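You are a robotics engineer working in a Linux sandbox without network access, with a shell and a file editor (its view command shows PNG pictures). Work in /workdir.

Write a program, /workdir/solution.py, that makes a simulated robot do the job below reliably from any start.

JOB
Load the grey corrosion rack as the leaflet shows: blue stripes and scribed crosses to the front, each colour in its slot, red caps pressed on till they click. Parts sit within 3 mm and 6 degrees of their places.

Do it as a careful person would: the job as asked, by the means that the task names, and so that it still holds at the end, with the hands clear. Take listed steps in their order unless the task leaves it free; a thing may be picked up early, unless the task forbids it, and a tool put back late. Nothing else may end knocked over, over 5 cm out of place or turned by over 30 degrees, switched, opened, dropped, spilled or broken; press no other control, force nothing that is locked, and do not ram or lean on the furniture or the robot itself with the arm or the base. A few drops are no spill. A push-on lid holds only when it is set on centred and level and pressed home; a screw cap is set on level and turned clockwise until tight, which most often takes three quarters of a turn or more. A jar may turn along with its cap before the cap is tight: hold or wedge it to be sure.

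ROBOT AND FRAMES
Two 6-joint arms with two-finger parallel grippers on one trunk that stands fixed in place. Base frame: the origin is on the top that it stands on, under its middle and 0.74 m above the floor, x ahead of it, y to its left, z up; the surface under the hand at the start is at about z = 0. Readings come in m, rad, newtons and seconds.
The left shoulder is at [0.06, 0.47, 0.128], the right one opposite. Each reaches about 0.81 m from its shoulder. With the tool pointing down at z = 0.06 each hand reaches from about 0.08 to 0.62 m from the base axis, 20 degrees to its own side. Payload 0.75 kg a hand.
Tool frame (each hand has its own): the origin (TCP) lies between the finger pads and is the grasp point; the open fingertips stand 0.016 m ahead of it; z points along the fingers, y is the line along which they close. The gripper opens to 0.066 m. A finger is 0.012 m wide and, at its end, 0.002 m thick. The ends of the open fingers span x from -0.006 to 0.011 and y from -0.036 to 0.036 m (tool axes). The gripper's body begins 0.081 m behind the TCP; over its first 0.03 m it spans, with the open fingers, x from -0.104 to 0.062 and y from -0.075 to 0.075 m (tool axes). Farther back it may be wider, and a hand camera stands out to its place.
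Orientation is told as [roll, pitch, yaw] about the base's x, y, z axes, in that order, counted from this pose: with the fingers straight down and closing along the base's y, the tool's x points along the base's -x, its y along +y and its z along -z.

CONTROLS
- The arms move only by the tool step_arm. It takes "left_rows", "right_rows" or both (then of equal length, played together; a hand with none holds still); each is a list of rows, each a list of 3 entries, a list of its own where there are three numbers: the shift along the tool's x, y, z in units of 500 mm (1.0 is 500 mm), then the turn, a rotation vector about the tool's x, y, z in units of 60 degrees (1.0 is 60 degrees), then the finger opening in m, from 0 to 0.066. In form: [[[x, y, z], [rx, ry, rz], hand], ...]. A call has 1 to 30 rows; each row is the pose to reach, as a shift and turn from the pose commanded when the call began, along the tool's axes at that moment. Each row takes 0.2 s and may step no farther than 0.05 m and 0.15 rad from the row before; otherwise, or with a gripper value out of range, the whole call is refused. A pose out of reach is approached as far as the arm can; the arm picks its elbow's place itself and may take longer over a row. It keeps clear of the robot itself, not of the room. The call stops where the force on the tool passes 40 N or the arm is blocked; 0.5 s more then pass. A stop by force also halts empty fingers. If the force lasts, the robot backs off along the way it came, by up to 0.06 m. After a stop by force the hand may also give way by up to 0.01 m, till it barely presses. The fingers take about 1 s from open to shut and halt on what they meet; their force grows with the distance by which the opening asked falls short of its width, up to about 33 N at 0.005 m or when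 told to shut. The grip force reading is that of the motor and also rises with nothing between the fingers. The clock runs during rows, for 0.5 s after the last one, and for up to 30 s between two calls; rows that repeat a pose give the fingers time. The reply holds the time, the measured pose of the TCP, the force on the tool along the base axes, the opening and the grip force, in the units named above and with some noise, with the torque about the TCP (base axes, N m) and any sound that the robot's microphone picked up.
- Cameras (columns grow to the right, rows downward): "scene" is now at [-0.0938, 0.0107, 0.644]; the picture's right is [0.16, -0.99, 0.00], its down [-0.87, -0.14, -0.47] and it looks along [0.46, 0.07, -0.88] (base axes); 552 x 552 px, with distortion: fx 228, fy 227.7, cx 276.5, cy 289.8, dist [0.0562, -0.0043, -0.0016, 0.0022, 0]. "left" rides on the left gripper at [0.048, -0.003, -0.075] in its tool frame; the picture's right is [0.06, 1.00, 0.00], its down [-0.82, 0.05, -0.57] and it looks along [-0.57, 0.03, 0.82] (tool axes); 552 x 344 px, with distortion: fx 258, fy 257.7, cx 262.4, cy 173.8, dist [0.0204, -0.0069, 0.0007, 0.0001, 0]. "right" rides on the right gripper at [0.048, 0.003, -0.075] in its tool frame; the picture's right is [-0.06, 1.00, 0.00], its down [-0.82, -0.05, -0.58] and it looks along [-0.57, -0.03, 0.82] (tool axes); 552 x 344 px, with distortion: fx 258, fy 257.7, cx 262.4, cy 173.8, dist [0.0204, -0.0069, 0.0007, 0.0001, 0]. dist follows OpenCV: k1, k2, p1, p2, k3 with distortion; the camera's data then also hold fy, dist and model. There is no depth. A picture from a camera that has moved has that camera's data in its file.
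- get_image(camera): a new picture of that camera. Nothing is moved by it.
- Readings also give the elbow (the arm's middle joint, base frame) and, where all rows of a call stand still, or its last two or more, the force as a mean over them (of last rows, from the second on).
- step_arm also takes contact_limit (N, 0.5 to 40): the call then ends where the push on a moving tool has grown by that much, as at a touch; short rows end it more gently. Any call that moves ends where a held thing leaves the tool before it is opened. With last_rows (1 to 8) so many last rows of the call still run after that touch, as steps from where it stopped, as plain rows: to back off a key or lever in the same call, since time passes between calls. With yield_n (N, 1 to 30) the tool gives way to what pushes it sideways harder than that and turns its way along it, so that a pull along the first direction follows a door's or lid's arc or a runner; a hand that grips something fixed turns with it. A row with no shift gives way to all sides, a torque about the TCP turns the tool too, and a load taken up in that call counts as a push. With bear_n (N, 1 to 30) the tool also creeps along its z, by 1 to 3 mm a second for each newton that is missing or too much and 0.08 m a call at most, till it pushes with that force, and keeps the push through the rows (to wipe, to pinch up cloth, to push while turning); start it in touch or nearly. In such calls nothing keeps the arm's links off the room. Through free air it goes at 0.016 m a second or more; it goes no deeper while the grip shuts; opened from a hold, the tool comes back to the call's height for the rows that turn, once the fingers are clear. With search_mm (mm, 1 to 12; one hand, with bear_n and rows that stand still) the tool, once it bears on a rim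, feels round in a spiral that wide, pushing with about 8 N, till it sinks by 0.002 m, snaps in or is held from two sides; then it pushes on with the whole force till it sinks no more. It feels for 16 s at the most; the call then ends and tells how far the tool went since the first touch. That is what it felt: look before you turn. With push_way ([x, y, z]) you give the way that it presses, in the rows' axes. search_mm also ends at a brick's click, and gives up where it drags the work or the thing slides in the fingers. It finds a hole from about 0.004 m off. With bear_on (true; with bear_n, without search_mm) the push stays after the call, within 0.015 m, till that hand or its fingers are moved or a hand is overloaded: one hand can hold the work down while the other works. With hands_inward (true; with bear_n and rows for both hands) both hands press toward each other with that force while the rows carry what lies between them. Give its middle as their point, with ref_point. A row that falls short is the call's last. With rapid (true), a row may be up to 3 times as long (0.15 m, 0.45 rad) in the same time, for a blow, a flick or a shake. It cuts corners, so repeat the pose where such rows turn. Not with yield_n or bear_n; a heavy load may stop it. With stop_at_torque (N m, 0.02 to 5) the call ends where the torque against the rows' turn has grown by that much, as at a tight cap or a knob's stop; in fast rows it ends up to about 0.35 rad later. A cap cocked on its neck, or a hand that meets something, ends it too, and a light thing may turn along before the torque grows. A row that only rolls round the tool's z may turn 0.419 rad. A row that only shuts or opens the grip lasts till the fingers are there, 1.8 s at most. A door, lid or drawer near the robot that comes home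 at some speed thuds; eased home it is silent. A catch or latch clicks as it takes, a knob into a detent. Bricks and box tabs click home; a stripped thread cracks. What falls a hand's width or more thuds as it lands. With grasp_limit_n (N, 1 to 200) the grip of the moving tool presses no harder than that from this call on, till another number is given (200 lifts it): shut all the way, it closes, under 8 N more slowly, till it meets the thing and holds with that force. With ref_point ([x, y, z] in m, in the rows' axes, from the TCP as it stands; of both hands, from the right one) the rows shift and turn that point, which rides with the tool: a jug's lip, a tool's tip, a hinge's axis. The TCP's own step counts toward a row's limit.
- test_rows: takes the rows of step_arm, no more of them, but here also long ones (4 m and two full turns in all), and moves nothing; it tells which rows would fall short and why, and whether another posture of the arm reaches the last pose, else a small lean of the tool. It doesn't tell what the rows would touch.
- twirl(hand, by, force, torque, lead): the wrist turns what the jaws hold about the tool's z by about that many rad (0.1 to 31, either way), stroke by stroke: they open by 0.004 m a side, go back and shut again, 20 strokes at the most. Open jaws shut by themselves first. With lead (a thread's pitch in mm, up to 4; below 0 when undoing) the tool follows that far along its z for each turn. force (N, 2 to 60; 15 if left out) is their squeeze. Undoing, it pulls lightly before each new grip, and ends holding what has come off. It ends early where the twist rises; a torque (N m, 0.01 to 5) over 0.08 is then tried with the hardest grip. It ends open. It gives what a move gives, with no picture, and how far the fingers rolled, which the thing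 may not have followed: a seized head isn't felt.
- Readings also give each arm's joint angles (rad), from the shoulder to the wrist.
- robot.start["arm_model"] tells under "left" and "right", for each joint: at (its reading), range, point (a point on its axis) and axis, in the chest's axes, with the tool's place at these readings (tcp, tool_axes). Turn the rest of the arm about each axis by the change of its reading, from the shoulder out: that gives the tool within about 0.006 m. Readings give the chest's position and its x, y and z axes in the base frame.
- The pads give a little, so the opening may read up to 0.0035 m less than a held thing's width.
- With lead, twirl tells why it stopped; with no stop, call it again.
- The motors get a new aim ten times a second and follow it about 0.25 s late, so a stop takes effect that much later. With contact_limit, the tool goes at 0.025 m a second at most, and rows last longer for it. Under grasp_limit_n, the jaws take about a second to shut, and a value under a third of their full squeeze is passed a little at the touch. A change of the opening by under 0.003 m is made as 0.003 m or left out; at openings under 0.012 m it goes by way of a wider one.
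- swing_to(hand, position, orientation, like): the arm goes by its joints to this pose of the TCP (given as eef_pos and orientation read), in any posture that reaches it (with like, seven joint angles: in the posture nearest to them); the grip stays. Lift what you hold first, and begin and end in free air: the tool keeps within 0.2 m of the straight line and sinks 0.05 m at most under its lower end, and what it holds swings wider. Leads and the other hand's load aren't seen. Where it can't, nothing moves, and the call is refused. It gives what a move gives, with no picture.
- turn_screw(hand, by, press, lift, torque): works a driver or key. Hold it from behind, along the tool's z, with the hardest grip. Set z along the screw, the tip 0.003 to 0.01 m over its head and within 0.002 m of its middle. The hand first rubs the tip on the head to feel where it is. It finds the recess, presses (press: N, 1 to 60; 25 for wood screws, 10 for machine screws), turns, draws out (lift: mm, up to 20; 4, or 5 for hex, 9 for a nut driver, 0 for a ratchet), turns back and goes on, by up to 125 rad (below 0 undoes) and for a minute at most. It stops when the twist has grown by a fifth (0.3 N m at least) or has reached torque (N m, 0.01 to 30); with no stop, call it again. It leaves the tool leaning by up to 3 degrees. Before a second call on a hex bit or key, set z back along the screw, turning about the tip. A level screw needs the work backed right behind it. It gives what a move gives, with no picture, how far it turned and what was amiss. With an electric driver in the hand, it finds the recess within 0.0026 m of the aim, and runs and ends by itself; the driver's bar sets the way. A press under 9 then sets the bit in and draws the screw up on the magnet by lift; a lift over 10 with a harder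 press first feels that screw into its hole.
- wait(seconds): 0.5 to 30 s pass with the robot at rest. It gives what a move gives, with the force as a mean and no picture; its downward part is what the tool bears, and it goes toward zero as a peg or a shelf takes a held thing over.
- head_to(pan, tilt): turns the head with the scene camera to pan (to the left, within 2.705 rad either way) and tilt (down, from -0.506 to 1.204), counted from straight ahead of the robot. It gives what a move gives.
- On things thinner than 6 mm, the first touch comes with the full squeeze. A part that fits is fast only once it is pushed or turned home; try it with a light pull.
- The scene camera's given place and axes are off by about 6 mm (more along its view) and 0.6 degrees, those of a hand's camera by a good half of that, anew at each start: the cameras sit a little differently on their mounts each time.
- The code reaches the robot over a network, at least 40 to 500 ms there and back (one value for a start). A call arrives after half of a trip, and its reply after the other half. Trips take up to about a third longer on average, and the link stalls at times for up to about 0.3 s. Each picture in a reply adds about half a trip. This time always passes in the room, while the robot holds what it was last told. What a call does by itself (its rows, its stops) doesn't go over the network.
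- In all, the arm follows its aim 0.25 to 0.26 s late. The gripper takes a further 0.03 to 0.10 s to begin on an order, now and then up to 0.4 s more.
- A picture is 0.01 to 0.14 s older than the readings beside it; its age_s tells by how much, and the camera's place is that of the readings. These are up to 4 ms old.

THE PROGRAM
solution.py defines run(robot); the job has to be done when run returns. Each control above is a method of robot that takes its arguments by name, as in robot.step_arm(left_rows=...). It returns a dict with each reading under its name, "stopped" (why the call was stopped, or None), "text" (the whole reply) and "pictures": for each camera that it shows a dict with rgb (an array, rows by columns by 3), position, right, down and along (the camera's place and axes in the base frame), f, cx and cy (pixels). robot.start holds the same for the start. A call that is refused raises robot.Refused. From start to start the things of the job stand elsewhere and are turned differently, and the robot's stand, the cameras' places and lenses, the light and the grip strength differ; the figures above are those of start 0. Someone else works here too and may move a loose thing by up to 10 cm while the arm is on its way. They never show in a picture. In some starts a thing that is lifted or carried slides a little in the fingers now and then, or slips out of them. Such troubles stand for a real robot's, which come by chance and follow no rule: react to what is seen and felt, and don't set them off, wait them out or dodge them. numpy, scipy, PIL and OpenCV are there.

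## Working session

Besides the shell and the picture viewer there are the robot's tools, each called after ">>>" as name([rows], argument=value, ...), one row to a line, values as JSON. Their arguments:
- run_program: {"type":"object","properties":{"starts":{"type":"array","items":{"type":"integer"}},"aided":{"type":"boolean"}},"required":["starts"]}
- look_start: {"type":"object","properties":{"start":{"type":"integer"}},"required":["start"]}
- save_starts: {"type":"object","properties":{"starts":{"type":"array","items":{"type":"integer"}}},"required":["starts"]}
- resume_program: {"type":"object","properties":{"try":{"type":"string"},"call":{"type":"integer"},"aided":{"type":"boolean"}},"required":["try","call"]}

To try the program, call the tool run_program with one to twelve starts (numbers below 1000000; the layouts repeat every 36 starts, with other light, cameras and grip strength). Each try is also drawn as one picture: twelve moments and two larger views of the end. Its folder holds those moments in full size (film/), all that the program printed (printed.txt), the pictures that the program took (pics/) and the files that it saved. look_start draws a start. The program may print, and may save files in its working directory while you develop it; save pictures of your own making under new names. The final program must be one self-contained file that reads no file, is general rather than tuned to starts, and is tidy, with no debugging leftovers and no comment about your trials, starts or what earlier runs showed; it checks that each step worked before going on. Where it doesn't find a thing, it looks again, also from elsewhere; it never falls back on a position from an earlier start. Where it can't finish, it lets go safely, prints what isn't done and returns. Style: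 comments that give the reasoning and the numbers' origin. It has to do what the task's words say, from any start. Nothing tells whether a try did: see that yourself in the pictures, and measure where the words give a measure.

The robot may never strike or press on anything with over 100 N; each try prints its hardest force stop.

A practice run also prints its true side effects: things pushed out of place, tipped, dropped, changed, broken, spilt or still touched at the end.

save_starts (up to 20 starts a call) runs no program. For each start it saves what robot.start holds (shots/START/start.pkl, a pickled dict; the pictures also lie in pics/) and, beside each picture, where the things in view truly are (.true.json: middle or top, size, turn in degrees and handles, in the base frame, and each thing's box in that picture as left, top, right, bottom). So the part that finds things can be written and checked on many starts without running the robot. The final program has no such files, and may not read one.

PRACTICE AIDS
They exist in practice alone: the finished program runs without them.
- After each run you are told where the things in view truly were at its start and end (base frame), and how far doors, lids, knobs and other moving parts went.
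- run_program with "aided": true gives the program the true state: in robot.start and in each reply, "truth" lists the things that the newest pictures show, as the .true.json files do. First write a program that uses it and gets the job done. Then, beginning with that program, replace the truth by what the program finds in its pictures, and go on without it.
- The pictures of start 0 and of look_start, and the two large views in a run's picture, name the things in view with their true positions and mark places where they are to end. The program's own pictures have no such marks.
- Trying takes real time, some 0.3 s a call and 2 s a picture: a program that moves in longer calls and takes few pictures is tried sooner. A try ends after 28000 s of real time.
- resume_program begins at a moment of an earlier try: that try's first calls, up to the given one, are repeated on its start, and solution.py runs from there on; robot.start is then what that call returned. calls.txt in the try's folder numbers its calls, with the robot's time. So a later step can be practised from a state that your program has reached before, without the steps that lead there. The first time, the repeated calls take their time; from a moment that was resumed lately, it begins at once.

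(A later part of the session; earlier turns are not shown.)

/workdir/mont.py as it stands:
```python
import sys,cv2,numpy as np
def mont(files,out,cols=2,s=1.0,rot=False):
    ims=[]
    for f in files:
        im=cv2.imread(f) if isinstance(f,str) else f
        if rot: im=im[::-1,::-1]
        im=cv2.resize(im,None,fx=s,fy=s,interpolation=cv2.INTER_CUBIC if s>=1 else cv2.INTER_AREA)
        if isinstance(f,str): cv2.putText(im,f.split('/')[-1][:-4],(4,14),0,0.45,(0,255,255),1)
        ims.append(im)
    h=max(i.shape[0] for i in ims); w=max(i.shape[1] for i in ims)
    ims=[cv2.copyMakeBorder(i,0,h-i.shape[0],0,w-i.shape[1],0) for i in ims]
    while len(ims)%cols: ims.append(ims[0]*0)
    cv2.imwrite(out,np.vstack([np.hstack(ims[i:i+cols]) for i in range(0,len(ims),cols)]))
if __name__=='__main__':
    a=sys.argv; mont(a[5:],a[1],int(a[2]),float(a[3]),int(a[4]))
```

```bash
cd /workdir && cat vis.py && cat gb.py && cat solution.py
```

```text
import numpy as np, cv2
from kin import *
def tf(T,P): return P@T[:3,:3].T+T[:3,3]
class Shape:
    def __init__(s,step=.003):
        s.step=step; s.P=np.zeros((0,3)); s.D=np.zeros((0,3)); s.cones=[]; s.boxes=[]
    def add(s,P,D): s.P=np.vstack([s.P,P]); s.D=np.vstack([s.D,D]); return s
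    def line(s,a,b,step=None):
        a,b=np.array(a,float),np.array(b,float); L=np.linalg.norm(b-a); n=max(2,int(L/(step or s.step)+.37))
        t=(np.arange(n)+.5)/n
        return s.add(a+t[:,None]*(b-a),np.tile((b-a)/L,(n,1)))
    def ring(s,x,y,z,r,n=24):
        a=np.arange(n)*2*np.pi/n; c,n_=np.cos(a),np.sin(a)
        return s.add(np.c_[x+r*c,y+r*n_,z+0*a],np.c_[-n_,c,0*a])
    def loop(s,pts,step=None):
        for a,b in zip(pts,list(pts[1:])+[pts[0]]): s.line(a,b,step)
        return s
    def rect(s,x0,x1,y0,y1,z,step=None): return s.loop([(x0,y0,z),(x1,y0,z),(x1,y1,z),(x0,y1,z)],step)
    def box(s,x0,x1,y0,y1,z0,z1,step=None,bottom=True):
        s.boxes.append((np.array([x0,y0,z0]),np.array([x1,y1,z1]))); s.rect(x0,x1,y0,y1,z1,step)
        if bottom: s.rect(x0,x1,y0,y1,z0,step)
        for x in (x0,x1):
            for y in (y0,y1): s.line((x,y,z0),(x,y,z1),step)
        return s
    def cone(s,x,y,z0,r0,z1,r1,n=8): s.cones.append((x,y,z0,r0,z1,r1,n)); return s
    def edges(s,eye):
        P,D=[s.P],[s.D]
        for x,y,z0,r0,z1,r1,n in s.cones:
            d=eye[:2]-(x,y); k=(r1-r0)/(z1-z0); c=(r0+k*(eye[2]-z0))/max(np.hypot(*d),1e-9)
            t=(np.arange(n)[:,None]+.5)/max(n,1)
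            for a in np.arctan2(d[1],d[0])+np.arccos(np.clip(c,-1,1))*np.array([1,-1]):
                u=np.array([np.cos(a),np.sin(a)]); A=np.r_[(x,y)+r0*u,z0]; B=np.r_[(x,y)+r1*u,z1]
                P.append(A+t*(B-A)+(0 if abs(c)<1 else 9)); D.append(np.tile((B-A)/np.linalg.norm(B-A),(n,1)))
        return np.vstack(P),np.vstack(D)
    def blocks(s,P,eye,grow=-.0003):
        d=eye-P; d=np.where(np.abs(d)<1e-9,1e-9,d); hit=np.zeros(len(P),bool)
        for lo,hi in s.boxes:
            a,b=(lo-grow-P)/d,(hi+grow-P)/d
            hit|=np.maximum(np.minimum(a,b).max(1),0)<np.minimum(np.maximum(a,b).min(1),1)
        for x,y,z0,r0,z1,r1,_ in s.cones:
            a,b=(z0-grow-P[:,2])/d[:,2],(z1+grow-P[:,2])/d[:,2]
            t0,t1=np.maximum(np.minimum(a,b),0),np.minimum(np.maximum(a,b),1)
            k=(r1-r0)/(z1-z0); o=P[:,:2]-(x,y); r=r0+grow+k*(P[:,2]-z0); dr=k*d[:,2]
            A=(d[:,:2]**2).sum(1)-dr*dr; B=(o*d[:,:2]).sum(1)-r*dr; C=(o*o).sum(1)-r*r
            tm=np.clip(-B/np.where(np.abs(A)<1e-12,1e-12,A),t0,t1)
            hit|=(t0<t1)&(np.minimum.reduce([(A*t+2*B)*t+C for t in (t0,t1,tm)])<0)
        return hit
class View:
    def __init__(s,p):
        s.rgb=np.ascontiguousarray(p['rgb']); s.h,s.w=s.rgb.shape[:2]
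        s.f=np.array([p['f'],p.get('fy',p['f'])]); s.c=np.array([p['cx'],p['cy']]); s.dist=np.array(p.get('dist',np.zeros(5)),float)
        U,_,V=np.linalg.svd(np.c_[p['right'],p['down'],p['along']]); s.read=pose(U@V,p['position']); s.T=s.read.copy()
        im=cv2.GaussianBlur(s.rgb.astype(np.float32),(0,0),.7); s.im=im
        s.gx=cv2.Sobel(im,-1,1,0,ksize=3,scale=1/8); s.gy=cv2.Sobel(im,-1,0,1,ksize=3,scale=1/8)
        s.free=np.ones((s.h,s.w),bool)
    def pix(s,P):
        z=np.maximum(P[...,2],1e-3); x,y=np.clip(P[...,0]/z,-2,2),np.clip(P[...,1]/z,-2,2); k1,k2,p1,p2,k3=s.dist; r=x*x+y*y
        g=1+r*(k1+r*(k2+r*k3))
        return np.stack([x*g+2*p1*x*y+p2*(r+2*x*x),y*g+p1*(r+2*y*y)+2*p2*x*y],-1)*s.f+s.c
    def project(s,P): return s.pix(tf(inv(s.T),np.asarray(P,float)))
    def rays(s,uv):
        K=np.array([[s.f[0],0,s.c[0]],[0,s.f[1],s.c[1]],[0,0,1]])
        n=cv2.undistortPoints(np.array(uv,float).reshape(-1,1,2),K,s.dist)[:,0]
        return np.c_[n,np.ones(len(n))]@s.T[:3,:3].T
    def on_plane(s,uv,z):
        r=s.rays(uv); return s.T[:3,3]+r*((z-s.T[2,3])/r[:,2])[:,None]
    def sees(s,uv,m=3):
        u,v=np.round(uv[...,0]).astype(int),np.round(uv[...,1]).astype(int)
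        return (u>=m)&(u<s.w-m)&(v>=m)&(v<s.h-m)&s.free[np.clip(v,0,s.h-1),np.clip(u,0,s.w-1)]
    def sample(s,im,uv):
        uv=uv.astype(np.float32); return cv2.remap(im,uv[...,0],uv[...,1],cv2.INTER_LINEAR,borderMode=cv2.BORDER_REPLICATE)
    def normals(s,P,D):
        uv=s.pix(P); t=s.pix(P+D*1e-4)-uv; L=np.linalg.norm(t,axis=1,keepdims=True)+1e-12
        return uv,t[:,::-1]/L*(1,-1)
    def profile(s,uv,n,offs):
        X=uv[:,None]+offs[None,:,None]*n[:,None]; t=n[:,None,::-1]*(1,-1); g=0
        for k in (-1,0,1):
            g=g+s.sample(s.gx,X+k*t)*n[:,None,:1]+s.sample(s.gy,X+k*t)*n[:,None,1:]
        return np.sqrt((g*g).mean(-1))/3*s.sees(X,1)
    def match(s,uv,n,reach,floor=1.5):
        offs=np.arange(-reach-1,reach+1.01,.5); g=s.profile(uv,n,offs); m=g[:,1:-1]
        peak=(m>=g[:,:-2])&(m>g[:,2:])&(g[:,:-2]>0)&(g[:,2:]>0)
        k=(peak*m/(m+6)*np.exp(-.5*(offs[1:-1]/(.7*reach))**2)).argmax(1); i=np.arange(len(k))
        a,b,c=g[i,k],g[i,k+1],g[i,k+2]
        d=offs[k+1]+.25*(a-c)/np.minimum(a-2*b+c,-1e-6)
        return np.where(peak[i,k],d,0),peak[i,k]*b**2/(b**2+(2*floor)**2)*(b>floor)
    def shift_search(s,uv,n,reach,rolls=(0,)):
        # best shift and roll of a set of edge samples
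        g=np.sqrt((s.gx**2+s.gy**2).mean(-1)); a=(s.gx**2-s.gy**2).mean(-1); b=(2*s.gx*s.gy).mean(-1)
        w=g/(g+3)/(g*g+1e-6)*s.free; A=cv2.GaussianBlur(a*w,(0,0),1.2); B=cv2.GaussianBlur(b*w,(0,0),1.2)
        pad=reach+2; A,B=[cv2.copyMakeBorder(x.astype(np.float32),2*pad,2*pad,2*pad,2*pad,0) for x in (A,B)]; best=(-9e9,)
        for r in rolls:
            R=Rz(r)[:2,:2]; U=np.round((uv-s.c)@R.T+s.c).astype(int); N=n@R.T; S=np.zeros((2*reach+1,)*2,np.float32)
            for (u,v),(x,y) in zip(U,N):
                if -pad<u<s.w+pad-1 and -pad<v<s.h+pad-1:
                    w=np.s_[v+2*pad-reach:v+2*pad+reach+1,u+2*pad-reach:u+2*pad+reach+1]
                    S+=A[w]*np.float32(x*x-y*y)+B[w]*np.float32(2*x*y)
            j=np.unravel_index(S.argmax(),S.shape)
            if S[j]>best[0]: best=(S[j],j[1]-reach,j[0]-reach,r)
        return best
def nudge(T,x): return T@pose(ex(x[3:6]),x[:3])
def visible(v,items,k):
    sh,T=items[k]; eye=v.T[:3,3]; P,D=sh.edges(tf(inv(T),eye)); W=tf(T,P); ok=np.ones(len(P),bool)
    for o,To in items: Ti=inv(To); ok&=~o.blocks(tf(Ti,W),tf(Ti,eye))
    C=inv(v.T)@T; Pc=tf(C,P); uv,n=v.normals(Pc,D@C[:3,:3].T)
    return P,uv,n,ok&(Pc[:,2]>.02)
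def draw(v,items,s=2,rot=True):
    im=cv2.resize(v.rgb[...,::-1],None,fx=s,fy=s,interpolation=cv2.INTER_CUBIC)
    for k in range(len(items)):
        P,uv,n,ok=visible(v,items,k); ok&=v.sees(uv)
        for u in np.round((uv[ok]+.5)*s-.5).astype(int): im[u[1]:u[1]+1+(s>1),u[0]:u[0]+1+(s>1)]=(0,255,0)
    return np.ascontiguousarray(im[::-1,::-1]) if rot else im
import pickle
from vis import *
from mont import mont
np.set_printoptions(precision=2,suppress=True,linewidth=190)
def load5(path):
    out=[]
    for e in pickle.load(open(path,'rb')):
        out.append(mk(e['pic'],e['cam'],e['r'],e['tag']))
    return out
def mk(p,h,r,tag=''):
    v=View(p); v.hand=h; v.tag=tag; v.r=r
    if h!='scene':
        v.q=q_fine(h,r); v.tau=gravity(h,v.q); v.opening=r[h+'_opening']
    return v
def load4(path,M):
    out=[]
    for tag,r in pickle.load(open(path,'rb')):
        if tag!='pic': last=r; continue
        h=list(r['pictures'])[0]; v=mk(r['pictures'][h],h,last)
        if h!='scene':
            qs=ik(h,v.read@inv(M[h])); v.q=min(qs,key=lambda q:abs(q-v.q).sum()); v.tau=gravity(h,v.q); out.append(v)
    return out
def campose(a,v,M):
    a=a[:18] if v.hand=='left' else a[18:36]
    return nudge(fk(v.hand,v.q+a[:6]+a[6:12]*v.tau)@M[v.hand],a[12:18])
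ASD=np.tile(np.r_[[.03]*6,[.001,.001,.002,.01,.01,.001],[.003]*3,[.006]*3],2)
def gb(build,d,sd,a,asd,views,M,reaches,slack=(.0003,.001),fit=None,verbose=False,a0=None):
    d=np.array(d,float); d0=d.copy(); nd=len(d); sd=np.broadcast_to(sd,d.shape); a=a.copy(); a0=a.copy() if a0 is None else a0
    ssd=np.repeat(slack,3); N=nd+36
    for v in views: v.sl=getattr(v,'sl',np.zeros(6))
    for reach in reaches:
        items=build(d); alts=[build(d+np.eye(nd)[j]*sd[j]*1e-3) if sd[j]>0 else None for j in range(nd)]; B=[]
        for v in views:
            T0=campose(a,v,M); v.T=nudge(T0,v.sl); eye=v.T[:3,3]; A=np.zeros((6,36)); Js,rs,ws=[],[],[]
            for j in (range(18) if v.hand=='left' else range(18,36)):
                E=inv(T0)@campose(a+np.eye(36)[j]*asd[j]*1e-3,v,M); A[:,j]=np.r_[E[:3,3],rv(E[:3,:3])]/1e-3
            for k in (fit or range(len(items))):
                P,uv,n,ok=visible(v,items,k); ok&=v.sees(uv)
                if ok.sum()<1: continue
                W=tf(items[k][1],P[ok]); uv,n=uv[ok],n[ok]; r,w=v.match(uv,n,reach); J=np.zeros((len(r),nd)); C=np.zeros((len(r),6))
                for j in range(nd):
                    if alts[j] is None: continue
                    sh,T=alts[j][k]; Pj=sh.edges(tf(inv(T),eye))[0]
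                    if len(Pj)==len(P): J[:,j]=((v.project(tf(T,Pj[ok]))-uv)*n).sum(1)/1e-3
                for j in range(6): C[:,j]=((v.pix(tf(inv(nudge(v.T,np.eye(6)[j]*1e-5)),W))-uv)*n).sum(1)/1e-5
                Js.append(np.c_[J,C@A,C*ssd]); rs.append(r); ws.append(w)
            if Js: B.append([v,np.vstack(Js),np.concatenate(rs),np.concatenate(ws),np.zeros(6)])
        x=np.zeros(N)
        for it in range(5):
            H=np.eye(N); g=np.r_[(d0-d)/np.maximum(sd,1e-12),(a0-a)/np.maximum(asd,1e-12)]; res=[]; keep=[]
            for b in B:
                v,J,r,w,s=b; e=r-J@np.r_[x,s]; c=max(reach/(2+it),.5); ww=w/(1+(e/c)**2)**2/c**2*.3
                h=J.T@(J*ww[:,None]); k=J.T@(ww*r); h[N:,N:]+=np.eye(6); k[N:]-=v.sl/ssd; S=np.linalg.inv(h[N:,N:])
                H+=h[:N,:N]-h[:N,N:]@S@h[N:,:N]; g+=k[:N]-h[:N,N:]@S@k[N:]; keep.append((S,h,k)); res.append(e[w>.3]); v.stat=(int((w*(abs(e)<.7)).sum()),len(e))
            x=np.linalg.solve(H,g)
            for b,(S,h,k) in zip(B,keep): b[4]=S@(k[N:]-h[N:,:N]@x)
        d+=x[:nd]*sd; a+=x[nd:]*asd
        for b in B: b[0].sl=b[0].sl+b[4]*ssd
        if verbose: print(reach,'med',round(np.median(abs(np.concatenate(res))),3),d)
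    for v in views: v.T=nudge(campose(a,v,M),v.sl)
    s=np.sqrt(np.diag(np.linalg.inv(H))); gb.med=np.median(abs(np.concatenate(res)))
    return d,s[:nd]*sd,a,s[nd:]*asd
def setmasks(V):
    for h in SIDE:
        m=np.percentile([v.rgb.max(-1) for v in V if v.hand==h and v.opening>.06],80,axis=0)<70
        m=cv2.dilate(m.astype(np.uint8),np.ones((5,5)))>0
        for v in V:
            if v.hand==h: v.free=~m
import pickle
def run(robot):
    robot.swing_to(hand='left',position=[.25,.55,.28],orientation=[0,0,0])
    robot.swing_to(hand='right',position=[.25,-.55,.28],orientation=[0,0,0])
    robot.head_to(pan=0,tilt=1.0)
    robot.wait(seconds=.5)
    r=robot.get_image(camera='scene')
    pickle.dump(r,open('scene.pkl','wb'))
```

```bash
cd /workdir && cat fit5.py fit6.py fit7.py mont.py crop.py; ls runs; ls runs/008_start0; ls v
```

```text
from gb import *
L,d,x,M=pickle.load(open('v/L4.pkl','rb'))
V=[v for v in load5('runs/005_start0/log.pkl') if v.tag in('rack','gripper')]+load4('runs/004_start0/log.pkl',M)[:-1]; setmasks(V)
def rack(d):
    W,D,H,px1,px2,py,pr,ph,sx,sy1,sy2,R1,r1,h1,R2,r2,h2,ch,X,Y,yaw,pt=d*1e-3
    s=Shape(.005); s.boxes.append((np.array([-D/2+ch/2,-W/2+ch/2,0]),np.array([D/2-ch/2,W/2-ch/2,H-ch/2])))
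    for k in (1,-1):
        s.line((k*D/2,-W/2+.005,H-ch),(k*D/2,W/2-.005,H-ch)).line((-D/2+.005,k*W/2,H-ch),(D/2-.005,k*W/2,H-ch))
        s.line((k*(D/2-ch),-W/2+.005,H),(k*(D/2-ch),W/2-.005,H)).line((-D/2+.005,k*(W/2-ch),H),(D/2-.005,k*(W/2-ch),H))
    s.P=np.zeros((0,3)); s.D=s.P; s.rect(-D/2+ch/2,D/2-ch/2,-W/2+ch/2,W/2-ch/2,H-ch/2)
    for y in (1,-1):
        for x in (px1,px2): s.cone(x,y*py,H,pr,H+ph-.003,pr,8).ring(x,y*py,H,pr,12).cone(x,y*py,H+ph-.003,pr,H+ph,pt,0).ring(x,y*py,H+ph,pt,8)
        for yy,R,r,h in ((sy1,R1,r1,h1),(sy2,R2,r2,h2)):
            s.cone(sx,y*yy,H,R,H+h,R).ring(sx,y*yy,H+h,R).ring(sx,y*yy,H+h,r).ring(sx,y*yy,H,R)
    return [(s,pose(Rz(yaw),(X,Y,0)))]
d=np.r_[d*1.007,2,353.3,94.3,0,2]; d[7]=30; d[2]=23
sd=np.ones(len(d))*2; sd[17]=0;sd[21]=.3
if __name__=='__main__':
  a=x[4:40]; U=V[:46]
  d,s,a,sa=gb(rack,d,sd,a,ASD,U,M,[3,3,2,2,1.5,1.5,1.5],a0=a*0)
  print('W,D,H,px1,px2,py,pr,ph,sx,sy1,sy2,R1,r1,h1,R2,r2,h2,ch,X,Y,yaw,pt\n',d,'\n',s,gb.med)
  for k in range(0,36,6): print(a[k:k+6]*1e3,sa[k:k+6]*1e3)
  print(np.std([v.sl for v in U],0)*1e3)
  for v in V[46:]: v.T=campose(a,v,M)
  pickle.dump((V,d,a,M),open('v/L5.pkl','wb'))
from gb import *
V,dr,a,M=pickle.load(open('v/L5.pkl','rb'))
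def bar(d):
    x0,x1,L,H,hy,hr,s0,s1,y1,y2,sl,st,z0,z1,sy=d[:15]*1e-3
    s=Shape(.005).box(x0,x1,-L,L,0,H,bottom=False)
    s.boxes.append((np.array([x0-st,-sy,z0]),np.array([x0,sy,z1]))); s.rect(x0-st,x0,-sy,sy,z1); s.line((x0-st,-sy,z0),(x0-st,sy,z0))
    for k in (1,-1):
        s.ring(0,k*hy,H,hr,16); s.line((x0-st,k*sy,z0),(x0-st,k*sy,z1))
        for y in (y1,y2): s.rect(s0,s1,k*y-sl,k*y+sl,H)
    return s
def bars(d):
    s=bar(d); return [(s,pose(Rz(d[k+2]*1e-3),(d[k]*1e-3,d[k+1]*1e-3,0))) for k in (15,18)]
d=np.array([-15,15,138,22,127,5,-3,3,29,87,26,1.5,5,19,115,429,463,-87,513,424,-35.])
if __name__=='__main__':
  U=V[-7:]
  sd=np.r_[np.zeros(15),np.ones(6)*5]
  d,s,_,_=gb(bars,d,sd,a,ASD*.05,U,M,[5,4,3,3]); print(d)
  sd[:15]=1; sd[[2,3]]=.3
  d,s,_,_=gb(bars,d,sd,a,ASD*.05,U,M,[3,3,2,2,1.5,1.5,1.5]); print('x0,x1,L,H,hy,hr,s0,s1,y1,y2,sl,st,z0,z1,sy\n',d,'\n',s,gb.med)
  mont([draw(U[i],bars(d),3)[a:a+600,b:b+800] for i,a,b in ((4,300,700),(5,280,550),(6,420,350),(3,430,100))],'v/a.png',2)
from gb import *
V,dr,a,M=pickle.load(open('v/L5.pkl','rb'))
names='tubeR tuber rodR rodr rodh fR fr fz1 fz0 fs capR caph capc capt TW TD TH ax ay aR ar ah bx by1 by2 bR br bh cx cy cR cr ch'.split()
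def things(d):
    p=dict(zip(names,d*1e-3)); g=type('g',(),p); e=d[len(names):]*1e-3
    tube=Shape().cone(0,0,0,g.tubeR,.1,g.tubeR,20).ring(0,0,.1,g.tubeR).ring(0,0,.1,g.tuber)
    rod=Shape().cone(0,0,0,g.rodR,g.rodh,g.rodR,20).ring(0,0,g.rodh,g.rodR,16).cone(0,0,g.rodh,g.rodr,.094,g.rodr,5).ring(0,0,.094,g.rodr,16)
    fun=Shape().cone(0,0,0,g.fs,g.fz0,g.fs,10).cone(0,0,g.fz0,g.fs,g.fz1,g.fR,12).cone(0,0,g.fz1,g.fR,.072,g.fR,3).ring(0,0,.072,g.fR,40).ring(0,0,.072,g.fr,40).ring(0,0,0,g.fs,8).ring(0,0,g.fz1,g.fR,40)
    cap=Shape().cone(0,0,0,g.capR,g.caph-g.capc,g.capR,8).ring(0,0,0,g.capR,16).cone(0,0,g.caph-g.capc,g.capR,g.caph,g.capt,0).ring(0,0,g.caph,g.capt,16)
    tray=Shape(.005).box(-g.TD/2,g.TD/2,-g.TW/2,g.TW/2,0,g.TH,bottom=False)
    for x,y,R,r,h in ((g.ax,g.ay,g.aR,g.ar,g.ah),(g.ax,-g.ay,g.aR,g.ar,g.ah),(g.bx,g.by1,g.bR,g.br,g.bh),(g.bx,g.by2,g.bR,g.br,g.bh),(g.cx,g.cy,g.cR,g.cr,g.ch),(g.cx,-g.cy,g.cR,g.cr,g.ch)):
        tray.cone(x,y,g.TH,R,h,R,4).ring(x,y,h,R).ring(x,y,h,r).ring(x,y,g.TH,R)
    at=lambda k,z:pose(np.eye(3),(e[k],e[k+1],z))
    return [(tube,at(0,.01)),(tube,at(2,.01)),(rod,at(4,.01)),(rod,at(6,.01)),(fun,at(8,.01)),(fun,at(10,0)),(cap,at(12,.01)),(cap,at(14,.01)),(tray,pose(Rz(e[18]),(e[16],e[17],0)))]
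d=np.r_[12,10,6,4.5,82,27,25,64,28,3.5,7.5,20,2,5.5,190,220,10,82,47.5,17,14,26,-83,-25,-75,12,8,28,0,47.5,9,4.5,32,
  np.array([328,-185,320,-280,163,-244,159,-294,218,-155,475,-324,172,-144,167,-194,242,-226])-np.tile([6,0],9),-87.]
if __name__=='__main__':
  U=V[-12:-7]+V[46:47]+[V[i] for i in (0,3,9,2)]; n=len(names)
  sd=np.r_[np.zeros(n),np.ones(19)*4]
  d,s,_,_=gb(things,d,sd,a,ASD*.05,U,M,[6,5,4,3]); print(d[n:])
  sd[:n]=2; sd[16]=.1; sd[:n][[0,2,5,10]]=.3
  d,s,_,_=gb(things,d,sd,a,ASD*.05,U,M,[3,3,2,2,1.5,1.5,1.5]); print({k:round(float(x),1) for k,x in zip(names,d)},'\n',d[n:],gb.med)
  mont([draw(U[i],things(d),3)[a:a+620,b:b+800] for i,a,b in ((0,400,450),(1,220,620),(2,280,300),(3,100,500))],'v/a.png',2)
  pickle.dump(d,open('v/d7.pkl','wb'))
import sys,cv2,numpy as np
def mont(files,out,cols=2,s=1.0,rot=False):
    ims=[]
    for f in files:
        im=cv2.imread(f) if isinstance(f,str) else f
        if rot: im=im[::-1,::-1]
        im=cv2.resize(im,None,fx=s,fy=s,interpolation=cv2.INTER_CUBIC if s>=1 else cv2.INTER_AREA)
        if isinstance(f,str): cv2.putText(im,f.split('/')[-1][:-4],(4,14),0,0.45,(0,255,255),1)
        ims.append(im)
    h=max(i.shape[0] for i in ims); w=max(i.shape[1] for i in ims)
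    ims=[cv2.copyMakeBorder(i,0,h-i.shape[0],0,w-i.shape[1],0) for i in ims]
    while len(ims)%cols: ims.append(ims[0]*0)
    cv2.imwrite(out,np.vstack([np.hstack(ims[i:i+cols]) for i in range(0,len(ims),cols)]))
if __name__=='__main__':
    a=sys.argv; mont(a[5:],a[1],int(a[2]),float(a[3]),int(a[4]))
import sys, cv2
def crop(src,x0,y0,x1,y1,s,out):
    im=cv2.imread(src)[y0:y1,x0:x1]
    cv2.imwrite(out,cv2.resize(im,None,fx=s,fy=s,interpolation=cv2.INTER_CUBIC))
if __name__=='__main__':
    a=sys.argv; crop(a[1],*map(int,a[2:6]),float(a[6]),a[7])
002_start1
004_start0
005_start0
006_start0
007_start0
008_start0
008_start1
008_start10
008_start11
008_start2
008_start3
008_start4
008_start5
008_start6
008_start7
008_start8
008_start9
calls.txt
film
film.png
pics
printed.txt
scene.pkl
solution.py
L.pkl
L2.pkl
L3.pkl
L4.pkl
L5.pkl
a.png
b.png
c.png
d.png
d7.pkl
m0.png
m1.png
```

```bash
cd /workdir && python3 -c "
import pickle,cv2,numpy as np,glob
ims=[]
for d in sorted(glob.glob('runs/*_start*/scene.pkl'),key=lambda s:int(s.split('start')[1].split('/')[0])):
    r=pickle.load(open(d,'rb')); ims.append(r['pictures']['scene']['rgb'][...,::-1]); print(d,r.keys())
m=np.vstack([np.hstack([i[130:450] for i in ims[k:k+3]]) for k in range(0,12,3)])
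cv2.imwrite('v/s12.png',m)
"
```

```text
runs/008_start0/scene.pkl dict_keys(['stopped', 'text', 'taken', 'truth', 'pictures'])
runs/008_start1/scene.pkl dict_keys(['stopped', 'text', 'taken', 'truth', 'pictures'])
runs/008_start2/scene.pkl dict_keys(['stopped', 'text', 'taken', 'truth', 'pictures'])
runs/008_start3/scene.pkl dict_keys(['stopped', 'text', 'taken', 'truth', 'pictures'])
runs/008_start4/scene.pkl dict_keys(['stopped', 'text', 'taken', 'truth', 'pictures'])
runs/008_start5/scene.pkl dict_keys(['stopped', 'text', 'taken', 'truth', 'pictures'])
runs/008_start6/scene.pkl dict_keys(['stopped', 'text', 'taken', 'truth', 'pictures'])
runs/008_start7/scene.pkl dict_keys(['stopped', 'text', 'taken', 'truth', 'pictures'])
runs/008_start8/scene.pkl dict_keys(['stopped', 'text', 'taken', 'truth', 'pictures'])
runs/008_start9/scene.pkl dict_keys(['stopped', 'text', 'taken', 'truth', 'pictures'])
runs/008_start10/scene.pkl dict_keys(['stopped', 'text', 'taken', 'truth', 'pictures'])
runs/008_start11/scene.pkl dict_keys(['stopped', 'text', 'taken', 'truth', 'pictures'])
```

View /workdir/v/s12.png

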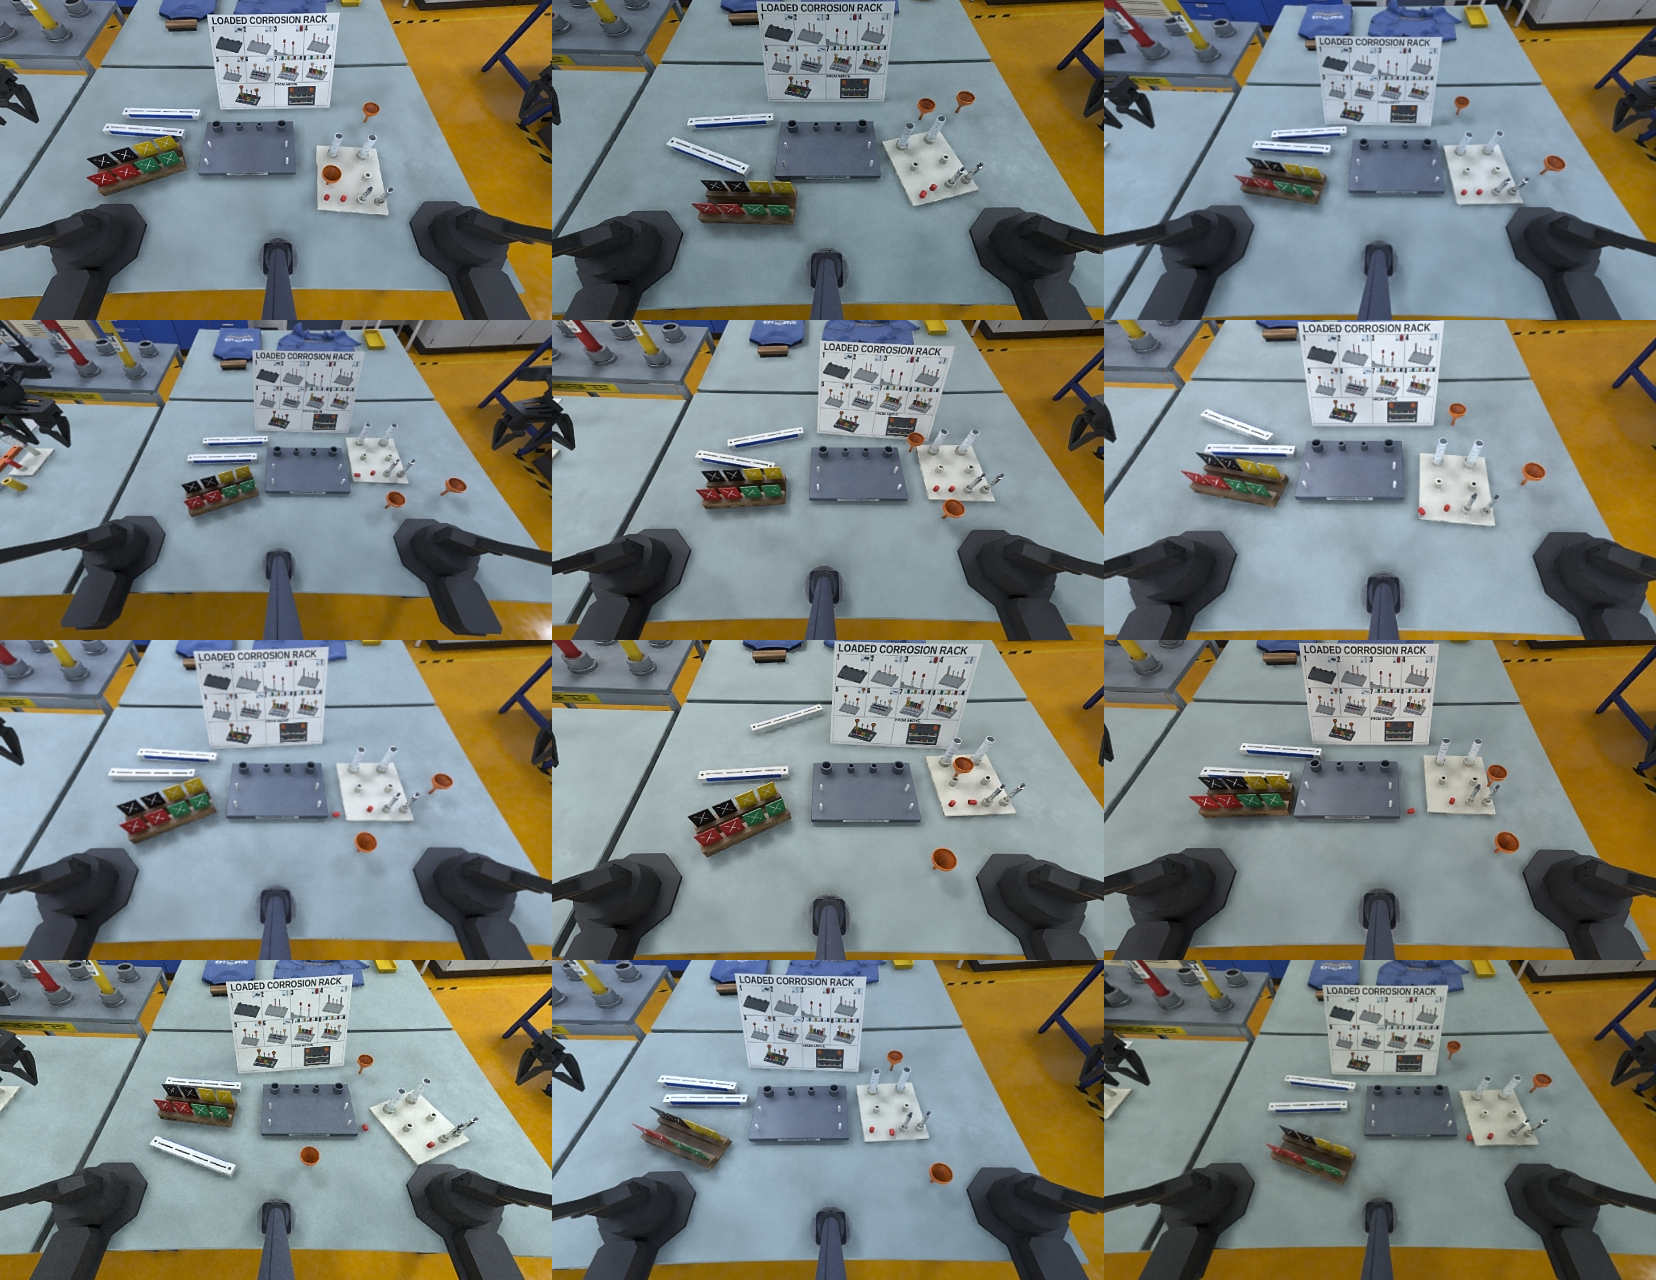

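```bash
cd /workdir && python3 -c "
import pickle,json
r=pickle.load(open('runs/008_start0/scene.pkl','rb'))
print(r['text'][:600]); print(r['taken'])
for t in r['truth'] if isinstance(r['truth'],list) else r['truth'].items(): print(t)
s=pickle.load(open('shots/0/start.pkl','rb')); print(s.keys())
V,d,a,M=pickle.load(open('v/L5.pkl','rb')); print(a.reshape(6,6).round(4)); print(M)
" | cut -c1-260; cat runs/006_start0/solution.py | head -60
```

```text
taken

{'name': 'slotted bar', 'centre': [0.429, 0.463, 0.011], 'size': [0.276, 0.032, 0.022], 'yaw': -95.0, 'tilt': 0, 'foot_top_z': [0.0, 0.022]}
{'name': 'slotted bar', 'centre': [0.513, 0.424, 0.011], 'size': [0.276, 0.032, 0.022], 'yaw': -92.0, 'tilt': 0, 'foot_top_z': [0.0, 0.022]}
{'name': 'scribed panel', 'centre': [0.277, 0.519, 0.051], 'size': [0.05, 0.002, 0.075], 'yaw': -68.0, 'tilt': 0, 'foot_top_z': [0.013, 0.088]}
{'name': 'scribed panel', 'centre': [0.218, 0.496, 0.051], 'size': [0.05, 0.002, 0.075], 'yaw': -68.0, 'tilt': 0, 'foot_top_z': [0.013, 0.088]}
{'name': 'scribed panel', 'centre': [0.322, 0.408, 0.051], 'size': [0.05, 0.002, 0.075], 'yaw': -68.0, 'tilt': 0, 'foot_top_z': [0.013, 0.088]}
{'name': 'scribed panel', 'centre': [0.262, 0.384, 0.051], 'size': [0.05, 0.002, 0.075], 'yaw': -68.0, 'tilt': 0, 'foot_top_z': [0.013, 0.088]}
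{'name': 'scribed panel', 'centre': [0.344, 0.352, 0.051], 'size': [0.05, 0.002, 0.075], 'yaw': -68.0, 'tilt': 0, 'foot_top_z': [0.013, 0.088]}
{'name': 'scribed panel', 'centre': [0.284, 0.328, 0.051], 'size': [0.05, 0.002, 0.075], 'yaw': -68.0, 'tilt': 0, 'foot_top_z': [0.013, 0.088]}
{'name': 'scribed panel', 'centre': [0.299, 0.464, 0.051], 'size': [0.05, 0.002, 0.075], 'yaw': -68.0, 'tilt': 0, 'foot_top_z': [0.013, 0.088]}
{'name': 'scribed panel', 'centre': [0.24, 0.44, 0.051], 'size': [0.05, 0.002, 0.075], 'yaw': -68.0, 'tilt': 0, 'foot_top_z': [0.013, 0.088]}
{'name': 'rod sample', 'centre': [0.163, -0.244, 0.057], 'size': [0.012, 0.012, 0.094], 'yaw': -95.0, 'tilt': 0, 'foot_top_z': [0.01, 0.104]}
{'name': 'measuring tube', 'centre': [0.328, -0.185, 0.06], 'size': [0.024, 0.024, 0.1], 'yaw': -95.0, 'tilt': 0, 'foot_top_z': [0.01, 0.11]}
{'name': 'fog funnel', 'centre': [0.218, -0.155, 0.046], 'size': [0.054, 0.054, 0.072], 'yaw': 176.0, 'tilt': 0, 'foot_top_z': [0.01, 0.082]}
{'name': 'rod sample', 'centre': [0.159, -0.294, 0.057], 'size': [0.012, 0.012, 0.094], 'yaw': -95.0, 'tilt': 0, 'foot_top_z': [0.01, 0.104]}
{'name': 'measuring tube', 'centre': [0.32, -0.28, 0.06], 'size': [0.024, 0.024, 0.1], 'yaw': -95.0, 'tilt': 0, 'foot_top_z': [0.01, 0.11]}
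{'name': 'fog funnel', 'centre': [0.475, -0.324, 0.036], 'size': [0.054, 0.054, 0.072], 'yaw': -47.0, 'tilt': 0, 'foot_top_z': [0.0, 0.072]}
dict_keys(['stopped', 'text', 'clock', 'left_eef_pos', 'left_orientation', 'left_ft_force', 'left_wrist_torque', 'left_opening', 'left_grip_force', 'left_joint angles', 'left_elbow', 'right_eef_pos', 'right_orientation', 'right_ft_force', 'right_wrist_torque',
[[ 0.0185 -0.0027  0.0017 -0.0505  0.0286 -0.0243]
 [ 0.      0.0001  0.0004 -0.0022 -0.003  -0.    ]
 [-0.0027  0.0004 -0.0033  0.0002  0.0029  0.0015]
 [-0.0143 -0.0074  0.0052  0.0388  0.0289 -0.0159]
 [ 0.      0.0003 -0.0003  0.0005 -0.0033 -0.    ]
 [-0.     -0.0026  0.002  -0.0107 -0.003  -0.0029]]
{'left': array([[ 5.85819075e-02, -8.17236455e-01, -5.73317309e-01,
         4.84086006e-02],
       [ 9.98282114e-01,  4.85271893e-02,  3.28318752e-02,
        -1.71614436e-03],
       [ 9.90072264e-04, -5.74255769e-01,  8.18675352e-01,
        -7.43058863e-02],
       [ 0.00000000e+00,  0.00000000e+00,  0.00000000e+00,
         1.00000000e+00]]), 'right': array([[-6.10256250e-02, -8.17190402e-01, -5.73128013e-01,
         4.67792372e-02],
       [ 9.98136200e-01, -4.99662358e-02, -3.50357277e-02,
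         2.60907535e-03],
       [-6.18900348e-06, -5.74197894e-01,  8.18716543e-01,
        -7.49575392e-02],
       [ 0.00000000e+00,  0.00000000e+00,  0.00000000e+00,
         1.00000000e+00]])}
import sys; sys.path.insert(0,'/workdir')
from kin import *
import pickle,time
def run(robot):
    log=[]; cmd={}; dyn=[]
    def go(h,T):
        q=ik(h,T)
        if not q: print('no ik',T[:3,3]); return False
        try: r=robot.swing_to(hand=h,position=list(T[:3,3]),orientation=list(rpy(T[:3,:3])),like=uncanon(h,q[0]))
        except robot.Refused as e: print('refused',T[:3,3],e); return False
        cmd[h]=q[0]; return True
    def pic(c,tag=''):
        r=robot.wait(seconds=0.5); r.pop('truth',None)
        p=robot.get_image(camera=c)['pictures'][c]
        log.append(dict(tag=tag,cam=c,pic=p,r=r))
    def jstep(dq,n,tag):
        rows={}
        for h in SIDE:
            T=fk(h,cmd[h]); R=[]
            for k in range(n):
                E=inv(T)@fk(h,cmd[h]+dq*(k+1)/n); R.append([list(E[:3,3]/.5),list(rv(E[:3,:3])/(np.pi/3)),.066])
            rows[h+'_rows']=R; cmd[h]=cmd[h]+dq
        dyn.append((tag,dict(cmd),robot.step_arm(**rows)))
    def wait(s): dyn.append(('wait',dict(cmd),robot.wait(seconds=s)))
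    for p,t in (((.5,.3,.25),.3),((.25,.4,.25),0),((.5,.2,.22),.8)):
        go('left',tool(p,-.3,t)); go('right',tool(np.array(p)*(1,-1,1),.3,t))
        for s in (1,-1):
            jstep(s*np.array([.06,.06,-.06,.06,.06,.06]),4,'move')
            for w in ((.5,.5,1,2,4,8,16) if t==.3 else (1,)): wait(w)
        for s in (1,-1):
            for k in range(8): jstep(s*np.array([.002,.005,-.005,.003,.003,.003]),1,'small')
    go('right',tool((.36,-.45,.2)))
    for p,yaw,t in (((.48,.40,.05),0,0),((.5,.40,.05),0,0),((.52,.40,.05),0,0),((.53,.40,.05),0,-.3),((.55,.40,.05),0,-.5),((.56,.40,.06),0,-.6),((.51,.40,.05),-1.57,-.3),((.5,.40,.05),-1.57,-.3),((.52,.40,.05),-1.57,-.3),((.53,.40,.05),-1.57,-.3),((.54,.40,.05),-1.57,-.3)):
        if go('left',tool(p,yaw,t)): pic('left','slot')
    go('left',tool((.45,.4,.2)))
    pickle.dump(log,open('log.pkl','wb')); pickle.dump(dyn,open('dyn.pkl','wb'))
```

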